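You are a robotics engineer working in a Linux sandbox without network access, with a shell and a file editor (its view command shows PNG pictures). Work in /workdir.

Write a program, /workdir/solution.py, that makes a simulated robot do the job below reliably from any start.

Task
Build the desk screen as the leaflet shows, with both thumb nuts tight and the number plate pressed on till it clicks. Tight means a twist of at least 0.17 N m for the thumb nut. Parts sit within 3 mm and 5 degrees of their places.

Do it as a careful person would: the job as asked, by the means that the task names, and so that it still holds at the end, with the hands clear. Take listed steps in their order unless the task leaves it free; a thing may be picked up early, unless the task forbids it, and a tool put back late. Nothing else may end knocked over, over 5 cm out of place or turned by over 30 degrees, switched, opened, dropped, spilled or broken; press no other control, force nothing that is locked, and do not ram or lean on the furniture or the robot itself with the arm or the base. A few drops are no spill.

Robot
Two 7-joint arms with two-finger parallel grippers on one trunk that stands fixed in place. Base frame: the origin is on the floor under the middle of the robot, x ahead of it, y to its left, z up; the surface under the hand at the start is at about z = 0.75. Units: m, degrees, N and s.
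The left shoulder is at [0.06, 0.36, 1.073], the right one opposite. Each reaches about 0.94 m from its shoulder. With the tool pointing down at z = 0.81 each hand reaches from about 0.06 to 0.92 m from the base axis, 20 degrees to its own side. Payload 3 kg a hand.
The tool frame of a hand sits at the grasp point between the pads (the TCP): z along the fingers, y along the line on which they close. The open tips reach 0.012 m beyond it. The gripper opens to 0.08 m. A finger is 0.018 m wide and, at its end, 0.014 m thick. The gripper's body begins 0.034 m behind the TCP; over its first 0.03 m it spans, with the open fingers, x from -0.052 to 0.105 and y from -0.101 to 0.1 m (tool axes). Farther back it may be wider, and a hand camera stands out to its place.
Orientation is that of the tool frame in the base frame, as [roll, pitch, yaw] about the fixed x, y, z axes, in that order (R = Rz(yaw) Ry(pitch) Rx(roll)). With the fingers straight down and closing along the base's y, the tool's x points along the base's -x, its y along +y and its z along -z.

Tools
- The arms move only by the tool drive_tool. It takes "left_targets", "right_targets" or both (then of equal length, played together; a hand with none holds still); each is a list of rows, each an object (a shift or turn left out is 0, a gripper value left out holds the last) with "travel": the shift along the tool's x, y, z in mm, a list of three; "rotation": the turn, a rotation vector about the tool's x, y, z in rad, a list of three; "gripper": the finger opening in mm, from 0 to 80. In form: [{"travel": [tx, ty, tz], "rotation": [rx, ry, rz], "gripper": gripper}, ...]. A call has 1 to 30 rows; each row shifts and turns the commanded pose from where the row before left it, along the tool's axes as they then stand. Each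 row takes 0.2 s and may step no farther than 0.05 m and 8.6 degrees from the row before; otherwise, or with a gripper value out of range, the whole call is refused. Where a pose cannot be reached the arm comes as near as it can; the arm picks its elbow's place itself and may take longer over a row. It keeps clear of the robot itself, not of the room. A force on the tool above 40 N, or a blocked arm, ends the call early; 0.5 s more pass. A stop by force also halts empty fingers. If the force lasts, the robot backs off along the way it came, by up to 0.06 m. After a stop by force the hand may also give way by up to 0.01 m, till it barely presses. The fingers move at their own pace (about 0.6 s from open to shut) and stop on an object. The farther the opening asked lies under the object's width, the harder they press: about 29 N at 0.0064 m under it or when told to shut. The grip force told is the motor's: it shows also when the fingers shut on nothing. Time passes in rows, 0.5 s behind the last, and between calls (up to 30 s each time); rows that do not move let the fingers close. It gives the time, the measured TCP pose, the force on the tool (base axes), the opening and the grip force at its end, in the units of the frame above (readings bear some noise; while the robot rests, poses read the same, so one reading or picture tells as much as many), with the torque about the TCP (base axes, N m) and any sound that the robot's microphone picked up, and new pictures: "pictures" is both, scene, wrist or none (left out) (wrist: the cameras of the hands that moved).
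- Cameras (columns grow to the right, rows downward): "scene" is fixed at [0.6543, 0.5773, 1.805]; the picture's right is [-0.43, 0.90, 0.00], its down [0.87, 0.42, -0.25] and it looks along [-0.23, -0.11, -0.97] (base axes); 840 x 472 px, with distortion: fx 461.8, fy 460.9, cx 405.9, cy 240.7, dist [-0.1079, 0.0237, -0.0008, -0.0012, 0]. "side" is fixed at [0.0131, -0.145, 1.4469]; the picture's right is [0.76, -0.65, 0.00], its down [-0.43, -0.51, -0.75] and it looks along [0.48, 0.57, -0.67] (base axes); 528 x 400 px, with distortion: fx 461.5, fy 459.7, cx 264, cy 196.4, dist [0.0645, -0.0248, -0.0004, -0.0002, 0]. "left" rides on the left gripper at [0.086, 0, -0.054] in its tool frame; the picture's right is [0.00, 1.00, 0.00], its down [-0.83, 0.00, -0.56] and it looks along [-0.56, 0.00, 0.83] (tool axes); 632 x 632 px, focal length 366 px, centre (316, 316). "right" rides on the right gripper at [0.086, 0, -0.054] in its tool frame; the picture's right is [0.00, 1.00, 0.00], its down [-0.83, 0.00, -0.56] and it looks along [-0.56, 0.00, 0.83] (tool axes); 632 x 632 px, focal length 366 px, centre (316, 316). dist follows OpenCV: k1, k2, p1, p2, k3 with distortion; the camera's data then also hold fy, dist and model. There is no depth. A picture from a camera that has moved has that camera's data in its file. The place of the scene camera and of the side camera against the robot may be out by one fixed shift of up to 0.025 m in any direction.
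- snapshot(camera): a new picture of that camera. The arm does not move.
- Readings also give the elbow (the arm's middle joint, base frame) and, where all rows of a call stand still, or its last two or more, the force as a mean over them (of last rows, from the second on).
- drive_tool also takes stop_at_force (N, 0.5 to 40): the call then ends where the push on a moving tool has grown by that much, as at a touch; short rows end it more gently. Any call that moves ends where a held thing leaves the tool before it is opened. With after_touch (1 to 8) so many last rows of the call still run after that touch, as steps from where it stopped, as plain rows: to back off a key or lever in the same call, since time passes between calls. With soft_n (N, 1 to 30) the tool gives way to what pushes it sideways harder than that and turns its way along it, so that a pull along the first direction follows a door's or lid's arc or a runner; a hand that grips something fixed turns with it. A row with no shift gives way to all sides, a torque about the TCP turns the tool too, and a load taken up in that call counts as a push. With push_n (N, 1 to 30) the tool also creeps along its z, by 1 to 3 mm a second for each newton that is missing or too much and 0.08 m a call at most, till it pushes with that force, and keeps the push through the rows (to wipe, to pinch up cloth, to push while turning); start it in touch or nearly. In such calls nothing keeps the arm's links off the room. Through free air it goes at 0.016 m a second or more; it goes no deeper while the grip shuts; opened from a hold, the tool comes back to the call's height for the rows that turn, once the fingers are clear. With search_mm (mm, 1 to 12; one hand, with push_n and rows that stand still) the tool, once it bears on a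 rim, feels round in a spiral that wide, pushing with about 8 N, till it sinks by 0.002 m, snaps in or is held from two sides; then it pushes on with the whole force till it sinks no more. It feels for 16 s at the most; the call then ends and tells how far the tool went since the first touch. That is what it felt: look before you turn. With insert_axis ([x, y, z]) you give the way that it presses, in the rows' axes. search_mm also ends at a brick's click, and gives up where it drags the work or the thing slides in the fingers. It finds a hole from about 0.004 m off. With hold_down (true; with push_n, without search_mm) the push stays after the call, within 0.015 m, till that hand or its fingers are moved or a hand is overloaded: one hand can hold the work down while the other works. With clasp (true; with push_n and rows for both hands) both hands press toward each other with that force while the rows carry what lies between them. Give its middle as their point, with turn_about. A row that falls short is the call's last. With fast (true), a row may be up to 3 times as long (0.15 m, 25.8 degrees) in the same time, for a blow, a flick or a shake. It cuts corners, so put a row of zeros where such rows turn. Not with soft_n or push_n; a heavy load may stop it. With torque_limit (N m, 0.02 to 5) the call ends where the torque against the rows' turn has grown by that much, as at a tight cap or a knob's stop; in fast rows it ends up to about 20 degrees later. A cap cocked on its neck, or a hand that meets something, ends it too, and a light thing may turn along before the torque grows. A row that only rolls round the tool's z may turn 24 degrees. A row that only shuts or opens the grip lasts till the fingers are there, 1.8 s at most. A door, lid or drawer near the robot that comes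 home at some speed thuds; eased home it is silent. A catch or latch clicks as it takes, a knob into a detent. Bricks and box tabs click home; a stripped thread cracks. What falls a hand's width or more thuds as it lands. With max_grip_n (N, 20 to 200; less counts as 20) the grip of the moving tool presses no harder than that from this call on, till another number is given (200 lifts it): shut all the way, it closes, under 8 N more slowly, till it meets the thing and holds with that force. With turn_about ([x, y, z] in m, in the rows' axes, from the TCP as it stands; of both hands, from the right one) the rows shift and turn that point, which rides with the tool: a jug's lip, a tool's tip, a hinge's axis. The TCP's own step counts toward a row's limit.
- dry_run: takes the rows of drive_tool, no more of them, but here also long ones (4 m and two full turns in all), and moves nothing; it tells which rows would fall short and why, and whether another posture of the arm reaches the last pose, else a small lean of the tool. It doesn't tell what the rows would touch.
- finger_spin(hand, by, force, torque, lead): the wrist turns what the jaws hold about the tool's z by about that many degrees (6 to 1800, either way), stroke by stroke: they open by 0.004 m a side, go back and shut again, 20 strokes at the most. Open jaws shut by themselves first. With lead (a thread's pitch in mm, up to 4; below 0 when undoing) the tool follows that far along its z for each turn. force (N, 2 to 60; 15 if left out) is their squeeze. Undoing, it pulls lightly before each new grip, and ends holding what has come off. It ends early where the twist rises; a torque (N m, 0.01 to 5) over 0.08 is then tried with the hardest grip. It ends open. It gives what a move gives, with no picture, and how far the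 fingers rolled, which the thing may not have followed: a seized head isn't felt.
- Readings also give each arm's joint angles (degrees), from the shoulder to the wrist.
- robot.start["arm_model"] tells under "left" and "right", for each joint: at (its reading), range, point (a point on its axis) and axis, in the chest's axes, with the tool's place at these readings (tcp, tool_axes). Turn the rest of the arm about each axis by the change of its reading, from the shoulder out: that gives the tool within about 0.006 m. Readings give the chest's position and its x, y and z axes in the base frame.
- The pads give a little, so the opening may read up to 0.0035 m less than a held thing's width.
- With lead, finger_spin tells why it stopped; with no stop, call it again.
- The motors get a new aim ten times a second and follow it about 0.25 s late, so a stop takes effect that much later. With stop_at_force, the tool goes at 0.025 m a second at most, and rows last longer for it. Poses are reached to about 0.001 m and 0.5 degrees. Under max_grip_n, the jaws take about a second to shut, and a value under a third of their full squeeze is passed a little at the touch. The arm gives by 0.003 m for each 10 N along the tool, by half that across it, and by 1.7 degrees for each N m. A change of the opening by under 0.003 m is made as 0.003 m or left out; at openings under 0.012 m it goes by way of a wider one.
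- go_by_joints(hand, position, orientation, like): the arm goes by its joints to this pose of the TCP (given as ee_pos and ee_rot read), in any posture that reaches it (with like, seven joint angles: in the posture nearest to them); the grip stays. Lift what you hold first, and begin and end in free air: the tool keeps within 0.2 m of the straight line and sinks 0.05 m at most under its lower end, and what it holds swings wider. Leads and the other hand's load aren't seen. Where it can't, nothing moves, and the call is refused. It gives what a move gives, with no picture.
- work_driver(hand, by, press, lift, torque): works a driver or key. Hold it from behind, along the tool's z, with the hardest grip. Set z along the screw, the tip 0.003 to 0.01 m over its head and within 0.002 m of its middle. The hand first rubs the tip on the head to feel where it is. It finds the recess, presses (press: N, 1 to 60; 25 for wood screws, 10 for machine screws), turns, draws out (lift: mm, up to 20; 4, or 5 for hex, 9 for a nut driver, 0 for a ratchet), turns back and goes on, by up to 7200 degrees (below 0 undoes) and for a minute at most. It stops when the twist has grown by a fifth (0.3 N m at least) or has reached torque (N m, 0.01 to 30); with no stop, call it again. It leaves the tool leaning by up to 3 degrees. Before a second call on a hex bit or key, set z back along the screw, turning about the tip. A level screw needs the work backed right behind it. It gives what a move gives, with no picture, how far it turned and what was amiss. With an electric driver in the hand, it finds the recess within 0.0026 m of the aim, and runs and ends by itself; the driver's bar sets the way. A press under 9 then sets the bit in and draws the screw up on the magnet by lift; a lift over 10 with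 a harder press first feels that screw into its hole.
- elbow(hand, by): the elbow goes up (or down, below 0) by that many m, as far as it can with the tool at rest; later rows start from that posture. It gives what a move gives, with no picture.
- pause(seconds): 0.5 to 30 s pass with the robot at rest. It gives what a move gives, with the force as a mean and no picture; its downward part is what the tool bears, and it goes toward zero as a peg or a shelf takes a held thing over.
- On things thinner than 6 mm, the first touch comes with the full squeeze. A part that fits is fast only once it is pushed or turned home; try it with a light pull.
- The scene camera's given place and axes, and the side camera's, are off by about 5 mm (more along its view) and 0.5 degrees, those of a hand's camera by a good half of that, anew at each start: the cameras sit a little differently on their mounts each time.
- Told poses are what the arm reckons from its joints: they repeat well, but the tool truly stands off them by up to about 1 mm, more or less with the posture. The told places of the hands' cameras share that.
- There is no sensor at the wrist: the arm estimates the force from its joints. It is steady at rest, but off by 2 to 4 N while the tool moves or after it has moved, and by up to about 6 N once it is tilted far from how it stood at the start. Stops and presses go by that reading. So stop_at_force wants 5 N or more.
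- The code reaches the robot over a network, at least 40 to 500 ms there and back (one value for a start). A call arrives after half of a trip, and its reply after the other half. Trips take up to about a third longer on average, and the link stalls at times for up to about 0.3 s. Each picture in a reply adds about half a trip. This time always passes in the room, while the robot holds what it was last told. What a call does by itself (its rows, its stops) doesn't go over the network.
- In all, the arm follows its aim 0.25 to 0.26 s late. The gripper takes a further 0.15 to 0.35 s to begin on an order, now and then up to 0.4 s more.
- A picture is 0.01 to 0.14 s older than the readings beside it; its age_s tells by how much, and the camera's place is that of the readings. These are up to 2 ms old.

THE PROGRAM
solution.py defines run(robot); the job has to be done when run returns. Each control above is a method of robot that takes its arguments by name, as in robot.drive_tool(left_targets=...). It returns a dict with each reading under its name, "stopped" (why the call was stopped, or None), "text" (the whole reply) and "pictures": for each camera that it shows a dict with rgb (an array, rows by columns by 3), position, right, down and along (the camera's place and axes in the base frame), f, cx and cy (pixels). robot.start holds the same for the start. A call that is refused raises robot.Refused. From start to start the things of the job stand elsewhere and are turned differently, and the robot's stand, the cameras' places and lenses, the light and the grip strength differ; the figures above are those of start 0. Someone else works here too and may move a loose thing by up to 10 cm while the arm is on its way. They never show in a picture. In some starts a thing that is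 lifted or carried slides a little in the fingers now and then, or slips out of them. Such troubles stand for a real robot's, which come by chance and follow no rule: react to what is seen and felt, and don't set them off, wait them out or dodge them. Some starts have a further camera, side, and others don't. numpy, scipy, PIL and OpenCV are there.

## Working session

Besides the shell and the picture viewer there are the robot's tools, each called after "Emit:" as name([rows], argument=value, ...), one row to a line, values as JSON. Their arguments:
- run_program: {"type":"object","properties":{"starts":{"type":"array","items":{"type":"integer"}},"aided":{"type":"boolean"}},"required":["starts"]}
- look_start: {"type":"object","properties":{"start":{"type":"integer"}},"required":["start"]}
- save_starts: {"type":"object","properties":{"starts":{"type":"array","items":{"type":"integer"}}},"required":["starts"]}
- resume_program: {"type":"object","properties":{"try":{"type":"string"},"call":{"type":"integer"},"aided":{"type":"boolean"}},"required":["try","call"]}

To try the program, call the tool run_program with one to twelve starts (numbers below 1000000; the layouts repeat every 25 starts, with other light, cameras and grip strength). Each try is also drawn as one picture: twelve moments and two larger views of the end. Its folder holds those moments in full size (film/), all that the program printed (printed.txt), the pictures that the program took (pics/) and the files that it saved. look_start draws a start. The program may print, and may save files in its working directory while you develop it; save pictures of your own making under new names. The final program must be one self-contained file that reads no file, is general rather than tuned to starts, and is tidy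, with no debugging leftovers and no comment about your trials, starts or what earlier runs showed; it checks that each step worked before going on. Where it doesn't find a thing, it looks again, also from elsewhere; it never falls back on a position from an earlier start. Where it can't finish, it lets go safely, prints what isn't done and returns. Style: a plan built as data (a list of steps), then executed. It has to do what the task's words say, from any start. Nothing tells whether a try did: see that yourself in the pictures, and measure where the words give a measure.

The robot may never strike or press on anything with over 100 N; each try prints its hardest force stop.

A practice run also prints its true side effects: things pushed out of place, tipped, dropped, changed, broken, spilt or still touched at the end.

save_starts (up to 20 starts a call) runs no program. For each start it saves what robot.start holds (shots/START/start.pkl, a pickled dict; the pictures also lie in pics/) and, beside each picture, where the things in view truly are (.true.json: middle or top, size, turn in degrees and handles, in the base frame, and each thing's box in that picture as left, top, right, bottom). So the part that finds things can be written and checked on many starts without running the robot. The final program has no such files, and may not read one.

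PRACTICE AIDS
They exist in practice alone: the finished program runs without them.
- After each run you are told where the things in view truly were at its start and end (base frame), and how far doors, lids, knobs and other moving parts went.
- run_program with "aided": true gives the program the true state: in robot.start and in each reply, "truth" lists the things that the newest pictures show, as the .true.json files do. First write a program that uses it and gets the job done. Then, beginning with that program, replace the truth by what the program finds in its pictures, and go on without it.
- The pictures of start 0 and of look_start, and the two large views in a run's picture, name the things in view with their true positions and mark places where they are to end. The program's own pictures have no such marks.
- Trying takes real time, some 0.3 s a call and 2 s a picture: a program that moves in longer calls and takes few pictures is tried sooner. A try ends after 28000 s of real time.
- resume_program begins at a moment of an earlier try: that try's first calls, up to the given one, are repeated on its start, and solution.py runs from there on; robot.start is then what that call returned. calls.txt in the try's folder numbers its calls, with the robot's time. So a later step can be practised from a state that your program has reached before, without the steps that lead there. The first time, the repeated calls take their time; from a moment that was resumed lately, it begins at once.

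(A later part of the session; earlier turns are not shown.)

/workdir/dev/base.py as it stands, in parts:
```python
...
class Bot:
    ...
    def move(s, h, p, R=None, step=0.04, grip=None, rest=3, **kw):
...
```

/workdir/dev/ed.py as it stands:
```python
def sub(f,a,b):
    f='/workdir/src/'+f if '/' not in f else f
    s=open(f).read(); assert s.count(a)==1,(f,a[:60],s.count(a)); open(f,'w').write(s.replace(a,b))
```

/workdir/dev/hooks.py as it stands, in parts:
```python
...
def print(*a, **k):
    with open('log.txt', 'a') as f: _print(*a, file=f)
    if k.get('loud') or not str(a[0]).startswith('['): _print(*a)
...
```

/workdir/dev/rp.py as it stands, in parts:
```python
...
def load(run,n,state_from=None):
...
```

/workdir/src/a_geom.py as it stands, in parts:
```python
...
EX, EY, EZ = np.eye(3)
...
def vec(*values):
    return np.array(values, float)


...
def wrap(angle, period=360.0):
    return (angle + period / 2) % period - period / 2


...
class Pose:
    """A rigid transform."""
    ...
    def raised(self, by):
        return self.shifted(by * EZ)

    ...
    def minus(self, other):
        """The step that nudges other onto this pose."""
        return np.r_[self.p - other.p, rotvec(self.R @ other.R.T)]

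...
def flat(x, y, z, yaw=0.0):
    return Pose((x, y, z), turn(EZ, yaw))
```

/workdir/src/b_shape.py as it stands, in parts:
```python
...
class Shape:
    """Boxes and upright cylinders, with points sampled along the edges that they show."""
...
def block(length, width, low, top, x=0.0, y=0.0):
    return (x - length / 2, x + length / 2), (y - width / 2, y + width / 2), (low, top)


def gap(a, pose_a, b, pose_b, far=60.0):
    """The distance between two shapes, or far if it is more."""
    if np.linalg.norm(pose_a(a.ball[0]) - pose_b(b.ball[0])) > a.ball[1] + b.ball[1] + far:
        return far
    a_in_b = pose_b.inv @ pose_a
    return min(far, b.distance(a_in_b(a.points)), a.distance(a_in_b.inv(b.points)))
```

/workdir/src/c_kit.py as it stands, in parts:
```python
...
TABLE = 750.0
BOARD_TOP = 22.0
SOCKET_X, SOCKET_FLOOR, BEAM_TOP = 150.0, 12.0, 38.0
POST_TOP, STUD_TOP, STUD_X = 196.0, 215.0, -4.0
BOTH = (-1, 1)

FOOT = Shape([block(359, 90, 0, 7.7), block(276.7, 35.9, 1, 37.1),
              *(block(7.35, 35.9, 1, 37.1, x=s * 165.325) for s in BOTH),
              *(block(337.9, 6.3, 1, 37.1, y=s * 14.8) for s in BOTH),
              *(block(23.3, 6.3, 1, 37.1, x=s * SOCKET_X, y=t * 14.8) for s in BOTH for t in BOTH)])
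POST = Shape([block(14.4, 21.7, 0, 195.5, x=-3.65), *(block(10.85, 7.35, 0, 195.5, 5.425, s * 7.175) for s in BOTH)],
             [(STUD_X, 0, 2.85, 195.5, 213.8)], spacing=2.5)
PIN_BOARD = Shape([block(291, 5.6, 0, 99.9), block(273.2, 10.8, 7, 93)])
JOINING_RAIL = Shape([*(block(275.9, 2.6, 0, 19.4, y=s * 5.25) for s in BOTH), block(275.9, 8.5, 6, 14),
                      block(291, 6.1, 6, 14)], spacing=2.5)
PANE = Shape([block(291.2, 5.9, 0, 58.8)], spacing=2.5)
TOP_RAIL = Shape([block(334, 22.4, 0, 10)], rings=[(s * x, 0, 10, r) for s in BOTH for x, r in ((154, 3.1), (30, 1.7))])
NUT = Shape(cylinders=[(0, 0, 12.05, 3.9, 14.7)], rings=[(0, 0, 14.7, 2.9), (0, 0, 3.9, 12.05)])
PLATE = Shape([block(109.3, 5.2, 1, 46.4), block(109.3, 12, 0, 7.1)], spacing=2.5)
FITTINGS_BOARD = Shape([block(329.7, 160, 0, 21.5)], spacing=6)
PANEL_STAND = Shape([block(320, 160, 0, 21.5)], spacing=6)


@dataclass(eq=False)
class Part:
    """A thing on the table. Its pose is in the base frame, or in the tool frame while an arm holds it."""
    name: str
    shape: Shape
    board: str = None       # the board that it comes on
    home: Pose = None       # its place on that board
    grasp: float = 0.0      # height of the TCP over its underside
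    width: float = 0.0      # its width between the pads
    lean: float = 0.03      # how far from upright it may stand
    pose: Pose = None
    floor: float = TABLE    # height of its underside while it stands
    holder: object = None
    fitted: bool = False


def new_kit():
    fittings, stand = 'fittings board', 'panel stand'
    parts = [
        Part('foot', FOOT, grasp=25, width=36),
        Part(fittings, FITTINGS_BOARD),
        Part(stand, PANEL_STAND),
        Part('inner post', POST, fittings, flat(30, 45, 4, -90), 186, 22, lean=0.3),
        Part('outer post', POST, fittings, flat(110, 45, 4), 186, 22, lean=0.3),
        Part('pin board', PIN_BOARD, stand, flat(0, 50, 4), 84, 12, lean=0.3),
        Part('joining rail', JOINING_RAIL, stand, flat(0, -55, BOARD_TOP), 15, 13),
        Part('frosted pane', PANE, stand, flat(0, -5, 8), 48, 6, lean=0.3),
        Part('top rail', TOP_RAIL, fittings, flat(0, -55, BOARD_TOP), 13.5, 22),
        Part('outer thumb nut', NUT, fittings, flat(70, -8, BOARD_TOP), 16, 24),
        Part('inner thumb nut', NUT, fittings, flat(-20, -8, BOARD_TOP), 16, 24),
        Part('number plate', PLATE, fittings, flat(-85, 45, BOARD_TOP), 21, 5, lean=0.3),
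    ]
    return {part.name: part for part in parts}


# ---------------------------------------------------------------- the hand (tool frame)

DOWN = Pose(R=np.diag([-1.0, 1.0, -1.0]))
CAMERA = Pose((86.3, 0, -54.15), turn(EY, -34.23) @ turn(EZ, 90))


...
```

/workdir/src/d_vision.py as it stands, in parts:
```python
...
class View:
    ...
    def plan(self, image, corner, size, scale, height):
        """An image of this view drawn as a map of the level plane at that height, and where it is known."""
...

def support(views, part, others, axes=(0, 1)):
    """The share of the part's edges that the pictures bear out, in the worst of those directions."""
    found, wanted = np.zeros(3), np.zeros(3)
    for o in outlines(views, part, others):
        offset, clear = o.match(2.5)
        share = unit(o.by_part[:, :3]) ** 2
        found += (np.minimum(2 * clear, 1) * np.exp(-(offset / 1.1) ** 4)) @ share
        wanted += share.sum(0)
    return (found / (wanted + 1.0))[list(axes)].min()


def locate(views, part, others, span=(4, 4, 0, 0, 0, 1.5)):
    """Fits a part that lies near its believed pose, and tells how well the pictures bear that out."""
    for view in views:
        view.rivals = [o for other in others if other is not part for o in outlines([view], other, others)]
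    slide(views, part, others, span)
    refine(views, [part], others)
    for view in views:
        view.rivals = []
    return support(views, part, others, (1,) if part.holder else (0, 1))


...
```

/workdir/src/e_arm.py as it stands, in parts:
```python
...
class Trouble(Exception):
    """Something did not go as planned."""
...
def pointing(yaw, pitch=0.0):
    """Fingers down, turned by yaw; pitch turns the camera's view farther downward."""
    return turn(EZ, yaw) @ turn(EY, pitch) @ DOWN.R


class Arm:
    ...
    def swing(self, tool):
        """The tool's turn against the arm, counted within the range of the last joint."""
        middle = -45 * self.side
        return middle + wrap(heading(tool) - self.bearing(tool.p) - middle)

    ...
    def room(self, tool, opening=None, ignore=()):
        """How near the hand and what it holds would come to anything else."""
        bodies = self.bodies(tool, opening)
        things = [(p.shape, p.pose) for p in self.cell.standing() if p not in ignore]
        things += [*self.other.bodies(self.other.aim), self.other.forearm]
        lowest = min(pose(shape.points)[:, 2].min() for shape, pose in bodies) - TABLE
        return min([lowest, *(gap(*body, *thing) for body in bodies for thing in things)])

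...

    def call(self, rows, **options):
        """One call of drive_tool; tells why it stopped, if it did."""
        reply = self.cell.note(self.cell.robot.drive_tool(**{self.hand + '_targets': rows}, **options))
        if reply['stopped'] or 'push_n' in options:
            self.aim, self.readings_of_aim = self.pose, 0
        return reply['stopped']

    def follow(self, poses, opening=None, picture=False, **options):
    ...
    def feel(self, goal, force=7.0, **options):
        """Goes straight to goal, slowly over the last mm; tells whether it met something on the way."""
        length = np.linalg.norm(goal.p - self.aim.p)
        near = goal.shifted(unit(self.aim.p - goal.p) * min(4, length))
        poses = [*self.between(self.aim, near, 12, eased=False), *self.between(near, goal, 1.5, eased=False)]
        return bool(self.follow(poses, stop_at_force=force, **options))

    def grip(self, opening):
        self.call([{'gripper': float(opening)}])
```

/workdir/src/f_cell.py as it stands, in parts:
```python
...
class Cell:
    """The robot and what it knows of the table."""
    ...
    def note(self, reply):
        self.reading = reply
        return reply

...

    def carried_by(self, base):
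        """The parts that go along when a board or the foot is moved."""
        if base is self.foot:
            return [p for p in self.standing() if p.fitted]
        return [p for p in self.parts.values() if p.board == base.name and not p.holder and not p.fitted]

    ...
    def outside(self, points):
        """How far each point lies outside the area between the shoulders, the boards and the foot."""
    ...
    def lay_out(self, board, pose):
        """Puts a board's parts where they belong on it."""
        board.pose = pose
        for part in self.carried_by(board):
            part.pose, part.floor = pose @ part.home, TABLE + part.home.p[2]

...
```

```bash
cd /workdir; cp -r src dev/src_v1; python3 - <<'EOF'
exec(open('dev/ed.py').read())
# ---- kit
s=open('src/c_kit.py').read()
a=s.index('@dataclass(eq=False)'); b=s.index('# ---------------------------------------------------------------- the hand')
s=s[:a]+'''@dataclass(eq=False)
class Part:
    """A thing on the table. Its pose is in the base frame, or in the tool frame while an arm holds it."""
    name: str
    shape: Shape
    board: str = None       # the board that it comes on
    home: Pose = None       # its place on that board
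    place: Pose = None      # its place on the foot; the same with the foot turned half round will do too
    entry: float = 0.0      # how far over that place it meets what guides it
    grasp: float = 0.0      # height of the TCP over its underside
    width: float = 0.0      # its width between the pads
    lean: float = 0.03      # how far from upright it may stand
    pose: Pose = None
    floor: float = TABLE    # height of its underside while it stands
    origin: Pose = None     # where it was picked up
    holder: object = None
    fitted: bool = False
    strayed: bool = False   # whether it has to be looked for

    @property
    def height(self):
        return self.shape.points[:, 2].max()

    def ends(self, height):
        half = self.shape.points[:, 0].max()
        return np.array([(s * half, 0, height) for s in BOTH])


def new_kit():
    fittings, stand = 'fittings board', 'panel stand'
    socket, stud = flat(-SOCKET_X, 0, SOCKET_FLOOR), flat(STUD_X - SOCKET_X, 0, 218)
    parts = [
        Part('foot', FOOT, grasp=26, width=36),
        Part(fittings, FITTINGS_BOARD),
        Part(stand, PANEL_STAND),
        Part('first post', POST, fittings, flat(30, 45, 4, -90), socket, 26, 186, 22, lean=0.3),
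        Part('second post', POST, fittings, flat(110, 45, 4), socket, 26, 186, 22, lean=0.3),
        Part('pin board', PIN_BOARD, stand, flat(0, 50, 4), flat(0, 0, 38), 170, 84, 12, lean=0.3),
        Part('joining rail', JOINING_RAIL, stand, flat(0, -55, BOARD_TOP), flat(0, 0, 132.5), 70, 15, 13),
        Part('frosted pane', PANE, stand, flat(0, -5, 8), flat(0, 0, 146.5), 62, 48, 6, lean=0.3),
        Part('top rail', TOP_RAIL, fittings, flat(0, -55, BOARD_TOP), flat(0, 0, 208), 18, 13.5, 22),
        Part('first thumb nut', NUT, fittings, flat(70, -8, BOARD_TOP), stud, 8, 16, 24),
        Part('second thumb nut', NUT, fittings, flat(-20, -8, BOARD_TOP), stud, 8, 16, 24),
        Part('number plate', PLATE, fittings, flat(-85, 45, BOARD_TOP), flat(0, 0, 218), 8, 21, 5, lean=0.3),
    ]
    return {part.name: part for part in parts}


'''+s[b:]
s=s.replace("POST_TOP, STUD_TOP, STUD_X = 196.0, 215.0, -4.0\n","POST_TOP, STUD_TOP, STUD_X, GROOVE_X = 196.0, 215.0, -4.0, 7.0\n")
s=s.replace("PANEL_STAND = Shape([block(320, 160, 0, 21.5)], spacing=6)\n","PANEL_STAND = Shape([block(320, 160, 0, 21.5)], spacing=6)\nPANELS = (PIN_BOARD, JOINING_RAIL, PANE)\n")
open('src/c_kit.py','w').write(s)

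# ---- vision
sub('d_vision.py','''def support(views, part, others, axes=(0, 1)):
    """The share of the part's edges that the pictures bear out, in the worst of those directions."""''','''def support(views, part, others, axes=(0, 1)):
    """The share of the part's edges that the pictures bear out, in the worst of those directions (or of all in view)."""''')
sub('d_vision.py','''    return (found / (wanted + 1.0))[list(axes)].min()''','''    return (found / (wanted + 1.0))[list(axes) or wanted >= min(8.0, wanted.max())].min()''')
sub('d_vision.py','''def locate(views, part, others, span=(4, 4, 0, 0, 0, 1.5)):''','''def locate(views, part, others, span=(4, 4, 0, 0, 0, 1.5), axes=(0, 1)):''')
sub('d_vision.py','''    return support(views, part, others, (1,) if part.holder else (0, 1))''','''    return support(views, part, others, axes)''')

# ---- arm
sub('e_arm.py','''    def call(self, rows, **options):
        """One call of drive_tool; tells why it stopped, if it did."""
        reply = self.cell.note(self.cell.robot.drive_tool(**{self.hand + '_targets': rows}, **options))
        if reply['stopped'] or 'push_n' in options:
            self.aim, self.readings_of_aim = self.pose, 0
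        return reply['stopped']
''','''    def reckon_anew(self):
        self.aim, self.readings_of_aim = self.pose, 0

    def call(self, rows, **options):
        """One call of drive_tool; tells why it stopped, if it did."""
        stopped = self.cell.note(self.cell.robot.drive_tool(**{self.hand + '_targets': rows}, **options))['stopped']
        if stopped or 'push_n' in options:
            self.reckon_anew()
        for arm in self.cell.arms.values():
            if arm.held and (arm.opening < max(arm.held.width - 5, 2) or (arm is self and 'left the tool' in (stopped or ''))):
                part = arm.part_with()
                part.pose, part.strayed = flat(*part.pose.p[:2], part.floor, part.pose.yaw), True
                raise Trouble(f'the {part.name} slipped out of the fingers')
        return stopped

    def part_with(self):
        """Takes note that the held part is no longer in the hand."""
        part, self.held = self.held, None
        part.pose, part.holder = self.pose @ part.pose, None
        return part
''')
sub('e_arm.py','''    def grip(self, opening):
        self.call([{'gripper': float(opening)}])
''','''    def grip(self, opening):
        self.call([{'gripper': float(opening)}])

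    def twist(self, degrees, step=15.0, **options):
        """Rolls the tool clockwise, as seen from above; tells why it stopped, if it did."""
        stopped = self.call([{'rotation': [0, 0, np.radians(step * np.sign(degrees))]}] * round(abs(degrees) / step), **options)
        self.reckon_anew()
        return stopped

    def rise(self):
        """Goes straight up, gently, until the hand and what it holds are clear of everything."""
        for up in range(0, 260, 10):
            if self.room(self.aim.raised(up)) > self.MARGIN or self.ease(self.aim.raised(up + 10)) < -10:
                break
        if up:
            self.feel(self.aim.raised(up), 15)
''')
EOF
cat > src/g_places.py <<'EOF'


# ---------------------------------------------------------------- where the parts belong, and how to reach there

def places_of(part):
    """The two places on the foot that a part may take."""
    return [flat(0, 0, 0, flip) @ part.place for flip in (0, 180)]


def grips_of(part):
    """Ways to hold a part, as poses of the tool in the part's frame, each with how much it is disliked."""
    if part.shape is NUT:
        return [(flat(0, 0, part.grasp, yaw) @ DOWN, 0) for yaw in range(0, 360, 15)]
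    ways = [(0, 0)]
    if part.shape in PANELS:
        ways += itertools.product((-8, 0, 8), (-30, -15, 0, 15, 30))
    return [(Pose((along, 0, part.grasp + 0.15 * abs(pitch)), pointing(yaw, pitch)), abs(pitch) + 0.6 * abs(along))
            for pitch, along in ways for yaw in (0, 180)]


@dataclass
class Transfer:
    """An arm and a grip that take a part to a place on the foot."""
    arm: Arm
    grip: Pose
    place: Pose
    ease: float
    merit: float


def transfers(cell, part, places, foot=None):
    """All ways to take a part to one of the places, those farthest from the arms' limits first."""
    holds = [(part.holder, (part.pose.inv, 0))] if part.holder else itertools.product(cell.arms.values(), grips_of(part))
    found = []
    for arm, (grip, dislike) in holds:
        take = arm.aim if part.holder else part.pose @ grip
        first = min(arm.ease(take), arm.ease(take.raised(50)), 45)
        for place in places:
            put = (foot or cell.foot.pose) @ place @ grip
            ease = min(first, arm.ease(put), arm.ease(put.raised(part.entry + 25))) if first > -60 else first
            awkward = sum(max(0, abs(arm.swing(tool)) - 80) for tool in (take, put))
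            found.append(Transfer(arm, grip, place, ease, ease - dislike - 0.2 * awkward))
    return sorted(found, key=lambda transfer: -transfer.merit)


def open_places(cell, part, foot=None):
    """The places that are left for a part; of two like parts, each gets the one that suits both best."""
    places, twins = places_of(part), [p for p in cell.like(part.shape) if p is not part]
    if not twins:
        return places
    if twins[0].fitted:
        return [max(places, key=lambda place: np.linalg.norm(cell.foot.pose(place.p) - twins[0].pose.p))]
    merits = [[transfers(cell, p, [place], foot)[0].merit for place in places] for p in (part, twins[0])]
    return [places[max((0, 1), key=lambda i: min(merits[0][i], merits[1][1 - i]))]]


def best_transfer(cell, part):
    for transfer in transfers(cell, part, open_places(cell, part)):
        if part.holder or transfer.arm.room(part.pose @ transfer.grip, part.width + 14, ignore=[part]) > 1.2:
            return transfer
    raise Trouble(f'there is no room to take the {part.name}')


def guides_of(cell, part, place):
    """The parts that lead a part to its place, each with the spot on it that does so."""
    if part.shape is POST:
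        return [(cell.foot, vec(*place.p[:2], BEAM_TOP))]
    if part.shape is PLATE:
        return [(nut, nut.height * EZ) for nut in cell.like(NUT)]
    posts = sorted(cell.like(POST), key=lambda post: np.linalg.norm(post.pose.p - cell.foot.pose(place.p)))
    spot = vec(GROOVE_X, 0, POST_TOP) if part.shape in PANELS else vec(STUD_X, 0, STUD_TOP)
    return [(post, spot) for post in (posts[:1] if part.shape is NUT else posts)]


def seat_of(cell, part, place):
    """Where a part has to go, by how its guides really stand."""
    nominal = cell.foot.pose @ place
    points = np.array([guide.pose(spot) for guide, spot in guides_of(cell, part, place)])
    run = points[-1] - points[0]
    askew = wrap(np.degrees(np.arctan2(run[1], run[0])) - nominal.yaw, 180) if len(points) > 1 else 0
    return flat(*points.mean(0)[:2], nominal.p[2], nominal.yaw + askew)


def foot_is_clear(cell, pose, margin):
    return all(gap(FOOT, pose, board.shape, board.pose) > margin for board in cell.boards)


def best_foot_pose(cell):
    """The pose of the foot, as near as may be to its own, in which the arms reach all places on it with ease."""
    foot = cell.foot.pose
    parts = [p for p in cell.parts.values() if p.place is not None and p is cell.like(p.shape)[0]]
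    wanted = {p: min(22.0, max(arm.ease(p.pose @ grip) for arm in cell.arms.values() for grip, _ in grips_of(p)[:2]))
              for p in parts}
    corners = list(itertools.product(*FOOT.boxes[0]))
    moves = []
    for x, y, yaw in itertools.product(range(-120, 121, 15), range(-120, 121, 15), range(-60, 61, 6)):
        far = np.hypot(x, y)
        cost = 40 * (far + abs(yaw) > 0) + far + 1.5 * abs(yaw) + 60 * (far > 46 or abs(yaw) > 26)
        moves.append((cost, flat(foot.p[0] + x, foot.p[1] + y, TABLE, foot.yaw + yaw)))
    best = np.inf, foot
    for cost, pose in sorted(moves, key=lambda move: move[0]):
        if cost >= best[0]:
            break
        if cost and (cell.outside(pose(corners)).max() > 8 or not foot_is_clear(cell, pose, 25)):
            continue
        worst = 0.0
        for part in parts:
            eases = [transfers(cell, part, [place], pose)[0].ease for place in places_of(part)]
            worst = max(worst, wanted[part] - (min if len(cell.like(part.shape)) > 1 else max)(eases))
            if cost + 8 * worst >= best[0]:
                break
        else:
            best = cost + 8 * worst, pose
    return best[1]
EOF
python3 - <<'EOF'
exec(open('/workdir/dev/ed.py').read())
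sub('f_cell.py','''    def carried_by(self, base):''','''    def like(self, shape):
        return [p for p in self.parts.values() if p.shape is shape]

    def carried_by(self, base):''')
EOF
cat > dev/plan.py <<'EOF'
import sys,pickle,json,time,glob
for f in 'a_geom b_shape c_kit d_vision e_arm f_cell g_places'.split(): exec(open(f'/workdir/src/{f}.py').read())
np.set_printoptions(precision=1,suppress=True,linewidth=200)
def mkcell(s):
    class R: start=pickle.load(open(f'/workdir/shots/{s}/start.pkl','rb'))
    cell=Cell(R)
    T={}
    for f in glob.glob(f'/workdir/shots/{s}/pics/*.true.json'):
        for o in json.load(open(f))['things']: T[o['name']]=o
    c=lambda n:np.array(T[n]['centre'][:2])*1000
    cell.lay_out(cell.boards[0],flat(*c('fittings board'),TABLE,T['top rail']['yaw']))
    y=T['pin board']['yaw']
    cell.lay_out(cell.boards[1],flat(*c('panel stand'),TABLE,y))
    if np.linalg.norm(cell.parts['pin board'].pose.p[:2]-c('pin board'))>20: cell.lay_out(cell.boards[1],flat(*c('panel stand'),TABLE,y+180))
    cell.foot.pose=flat(*c('screen foot'),TABLE,T['screen foot']['yaw'])
    for a in cell.arms.values(): a.aim=a.parking
    return cell,T
if __name__=='__main__':
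  for s in map(int,sys.argv[1:]):
    cell,T=mkcell(s)
    def row(pose):
        out=[]
        for p in cell.parts.values():
            if p.place is None or p.name.startswith('second'): continue
            ts=[transfers(cell,p,[pl],pose)[0] for pl in places_of(p)]
            if len(cell.like(p.shape))==1: ts=[max(ts,key=lambda t:t.merit)]
            out.append('/'.join(f'{t.arm.hand[0]}{t.ease:.0f}' for t in ts))
        return ' '.join(out)
    t=time.time(); best=best_foot_pose(cell); t=time.time()-t
    print(s,cell.foot.pose.p[:2],round(cell.foot.pose.yaw),row(cell.foot.pose),f'{t:.1f}s')
    if np.abs(best.minus(cell.foot.pose)).max()>1: print('    ->',best.minus(cell.foot.pose)[[0,1,5]],row(best))
EOF
python3 dev/plan.py $(seq 0 14)
```

```text
0 [499. 481.] 60 l45/l45 l45 l45 l45 l45 l45/l45 l45 0.1s
1 [476. 405.] -12 l9/l24 l45 l45 l45 l45 l22/l45 l45 0.2s
    -> [ 0. 15. -6.] l21/l24 l45 l45 l45 l45 l34/l45 l45Traceback (most recent call last):
  File "/workdir/dev/plan.py", line 20, in <module>
    cell,T=mkcell(s)
           ~~~~~~^^^
  File "/workdir/dev/plan.py", line 13, in mkcell
    cell.lay_out(cell.boards[1],flat(*c('panel stand'),TABLE,y))
                                      ~^^^^^^^^^^^^^^^
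  File "/workdir/dev/plan.py", line 10, in <lambda>
    c=lambda n:np.array(T[n]['centre'][:2])*1000
                        ~^^^
KeyError: 'panel stand'
```

```bash
cd /workdir; python3 - <<'EOF'
import json,glob
for s in range(15):
    T={}
    for f in glob.glob(f'/workdir/shots/{s}/pics/*.true.json'):
        for o in json.load(open(f))['things']: T[o['name']]=o
    print(s,[n for n in ('panel stand','pin board','frosted pane','joining rail','fittings board','top rail','screen foot') if n not in T])
EOF
python3 - <<'EOF'
exec(open('/workdir/dev/ed.py').read())
sub('dev/plan.py','''    y=T['pin board']['yaw']
    cell.lay_out(cell.boards[1],flat(*c('panel stand'),TABLE,y))
    if np.linalg.norm(cell.parts['pin board'].pose.p[:2]-c('pin board'))>20: cell.lay_out(cell.boards[1],flat(*c('panel stand'),TABLE,y+180))
''','''    n=[n for n in ('pin board','joining rail','frosted pane') if n in T][0]
    cell.lay_out(cell.boards[1],flat(*c(n),TABLE,T[n]['yaw'])@flat(*-cell.parts[n].home.p[:2],0))
''')
EOF
python3 dev/plan.py $(seq 0 14)
```

```text
0 []
1 []
2 ['panel stand']
3 []
4 []
5 []
6 []
7 []
8 []
9 []
10 []
11 []
12 []
13 []
14 []
0 [499. 481.] 60 l45/l45 l45 l45 l45 l45 l45/l45 l45 0.1s
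1 [476. 405.] -12 l9/l24 l45 l45 l45 l45 l22/l45 l45 0.2s
    -> [ 0. 15. -6.] l21/l24 l45 l45 l45 l45 l34/l45 l45
2 [513. 467.] -19 l45/l17 l45 l45 l45 l45 l45/l45 l45 0.1s
3 [452.  82.] 107 r7/r45 l45 l45 l45 r45 r45/r45 r45 0.2s
    -> [ 0.  0. 12.] r32/r45 l45 l45 l45 r45 r45/r45 r45
4 [528. 347.] 3 l45/l36 l45 l45 l45 l45 l45/l45 l45 0.1s
5 [563. 325.] 174 l39/l45 l45 l45 l45 l45 l45/l45 l45 0.1s
6 [554. 376.] -168 l45/l45 l45 l45 l45 l45 l45/l45 l45 0.1s
7 [516. 427.] 35 l45/l45 l45 l45 l45 l45 l45/l45 l45 0.1s
8 [533.  94.] -143 r-14/r45 l45 l45 l45 r45 r-21/r45 l45 0.8s
    -> [-30. -30.  -6.] r30/r45 l45 l45 l45 r45 r22/r45 l45
9 [747. -42.] -32 l45/r-57 l31 l38 l44 r30 l45/r-63 r28 0.7s
    -> [-30. -15. -24.] r45/r28 l31 l38 l44 r45 l45/r23 r45
10 [478.  67.] 24 l33/r45 l45 l45 l45 r45 r45/r43 l45 0.1s
11 [557.  86.] 156 r45/r45 l45 l45 l45 r45 r42/r45 l45 0.1s
12 [527.  71.] 134 r45/r45 l45 l45 l45 r45 r45/r45 l45 0.1s
13 [558. 399.] 4 l45/l41 l45 l45 l45 l45 l45/l45 l45 0.1s
14 [461.  28.] 173 r45/l45 l45 l45 l45 r45 r45/r45 l45 0.1s
```

```bash
cd /workdir; awk '/^def run/{n++} n>=2' runs/012_start0/solution.py; grep -vE "truth" runs/012_start0/log.txt 2>/dev/null | cut -c1-210 | tail -32 || tail -32 runs/012_start0/printed.txt
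```

```text
def run(robot):
    cell = Cell(robot); restore(cell, '011_start0')
    nut, post = cell.parts['outer thumb nut'], cell.parts['inner post']
    seatf = lambda: flat(*post.pose((STUD_X, 0, STUD_TOP))[:2], TABLE + 218)
    arm = cell.arms['left']
    yaw = arm.bearing(seatf().p) - 20
    cell.study(arm, [yaw], [(post, [vec(STUD_X, 0, STUD_TOP)])])
    grip = nut.pose.inv @ Pose(nut.pose((0, 0, nut.grasp)), pointing(-3 + 90))
    print('room', arm.room(nut.pose @ grip, 38, [nut]))
    pick(cell, arm, nut, grip)
    yaw = arm.bearing(seatf().p) + 100
    def tool(h):
        R = pointing(yaw); return Pose(seatf().raised(h).p - R @ nut.pose.p, R)
    v = arm.look(tool(30)); check_grip(cell, arm, v); locate([v], post, cell.known(), (2, 2, 0, 0, 0, 0))
    arm.settle(tool(12), nut.pose.p[None], 0.4)
    arm.feel(tool(3), 5)
    check_grip(cell, arm, arm.look())
    print('nut at', (arm.pose @ nut.pose).p, seatf().p, arm.force)
    arm.other.glide(arm.other.route(cell.lookout(arm.other, nut, [vec(0, 0, 5)])), opening=80)
    arm.other.look()
    for k in range(3):
        arm.call([{'rotation': [0, 0, np.radians(15)]}] * 6 + [{}], push_n=4, pictures='wrist')
        check_grip(cell, arm, arm.view())
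        print('turned', k, (arm.pose @ nut.pose).p, arm.force, cell.reading['left_ft_torque'], cell.reading['left_joint angles'])
    arm.other.look()
[ 476.6 #3] locate inner post  [3] q0.79 moved [-0.36 -0.01 -0.12  0.06 -0.04  0.01] [425.46 350.41 762.13] y60.47 t0.13
room 4.5613845831357835
[ 485.7 #5] locate outer thumb nut  [4] q0.57 moved [-0.07 -0.06 -0.06 -0.   -0.    0.  ] [538.26 146.27 772.27] y-2.44 t0.00
[ 495.0 #9] settle [-0.56 -0.17  0.03]
[ 497.2 #10] feel False miss [-0.06 -0.37  0.53 -0.1  -0.09  0.  ] F [0.8 1.3 1.7] T [0.1, -0.1, 0.03] q [-109  -37  137  128   50   33   77]
[ 498.4 #11] grip 0 23.3 28.7 [0.7 1.2 1.7]
[ 500.4 #12] feel False miss [-0.46 -0.07 -0.17 -0.1  -0.09  0.  ] F [ 0.   1.3 -1.7] T [0.01, -0.23, 0.02] q [-105  -34  133  129   46   35   79]
[ 501.6 #13] locate outer thumb nut HELD [5] q0.68 moved [-0.01 -0.34  0.54  0.22  0.    0.  ] [ 0.28  0.09 15.99] y-90.56 t179.78
[ 507.2 #14] locate outer thumb nut HELD [6] q0.74 moved [ 0.06 -0.28  0.23  0.18 -0.1   0.  ] [ 0.51  0.   15.76] y-90.56 t179.59
[ 507.2 #14] locate inner post  [6] q0.89 moved [-0.48  0.03  0.   -0.08  0.18 -0.16] [425.2  350.01 762.13] y60.31 t0.07
[ 509.7 #15] settle [ 0.07  0.04 -0.06]
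[ 511.0 #16] TEXT stopped in row 4 (left hand): the force on the tool changed by as much as was asked; the commanded pose now lies on the row's line, as far along as the tool got ('l', array([423.6, 347.2, 990.
[ 511.0 #16] feel True miss [ 0.47 -0.09  3.94  0.1   0.01  0.13] F [0.9 0.3 0.6] T [0.0, 0.12, -0.02] q [-41 -35  45 156  30  54  77]
[ 511.7 #17] locate outer thumb nut HELD [7] q0.70 moved [ 0.06 -0.11  0.13 -0.08  0.26 -0.  ] [ 0.64  0.01 15.63] y-90.56 t179.64
nut at [423.68 346.59 975.07] [423.2  346.78 968.  ] [1.  0.4 0.5]
[ 523.7 #21] locate outer thumb nut HELD [9] q0.58 moved [-0.01 -0.08 -0.03 -0.06 -0.26  0.  ] [ 0.74 -0.05 15.66] y-90.56 t179.71
turned 0 [423.08 347.37 974.84] [0.4 0.9 5.3] [-0.14, 0.13, 0.09] [-22.7, -28.5, 25.6, 157.6, 16.1, 49.5, -2.8]
[ 525.8 #22] locate outer thumb nut HELD [10] q0.57 moved [-0.   -0.09  0.06  0.11  0.05  0.  ] [ 0.81 -0.04 15.6 ] y-90.56 t179.62
turned 1 [423.27 347.84 974.6 ] [-0.2  1.6  3.7] [-0.17, -0.06, -0.04] [-4.9, -26.3, 7.2, 158.1, 4.6, 48.1, -84.2]
[ 527.8 #23] locate outer thumb nut HELD [11] q0.54 moved [ 0.04 -0.04  0.01  0.01  0.62 -0.  ] [ 0.85  0.09 15.58] y-90.56 t179.31
turned 2 [424.53 347.06 974.71] [-0.7  1.1  5.7] [0.21, -0.1, 0.02] [12.1, -26.3, -10.6, 157.9, -6.1, 48.2, -166.0]
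```

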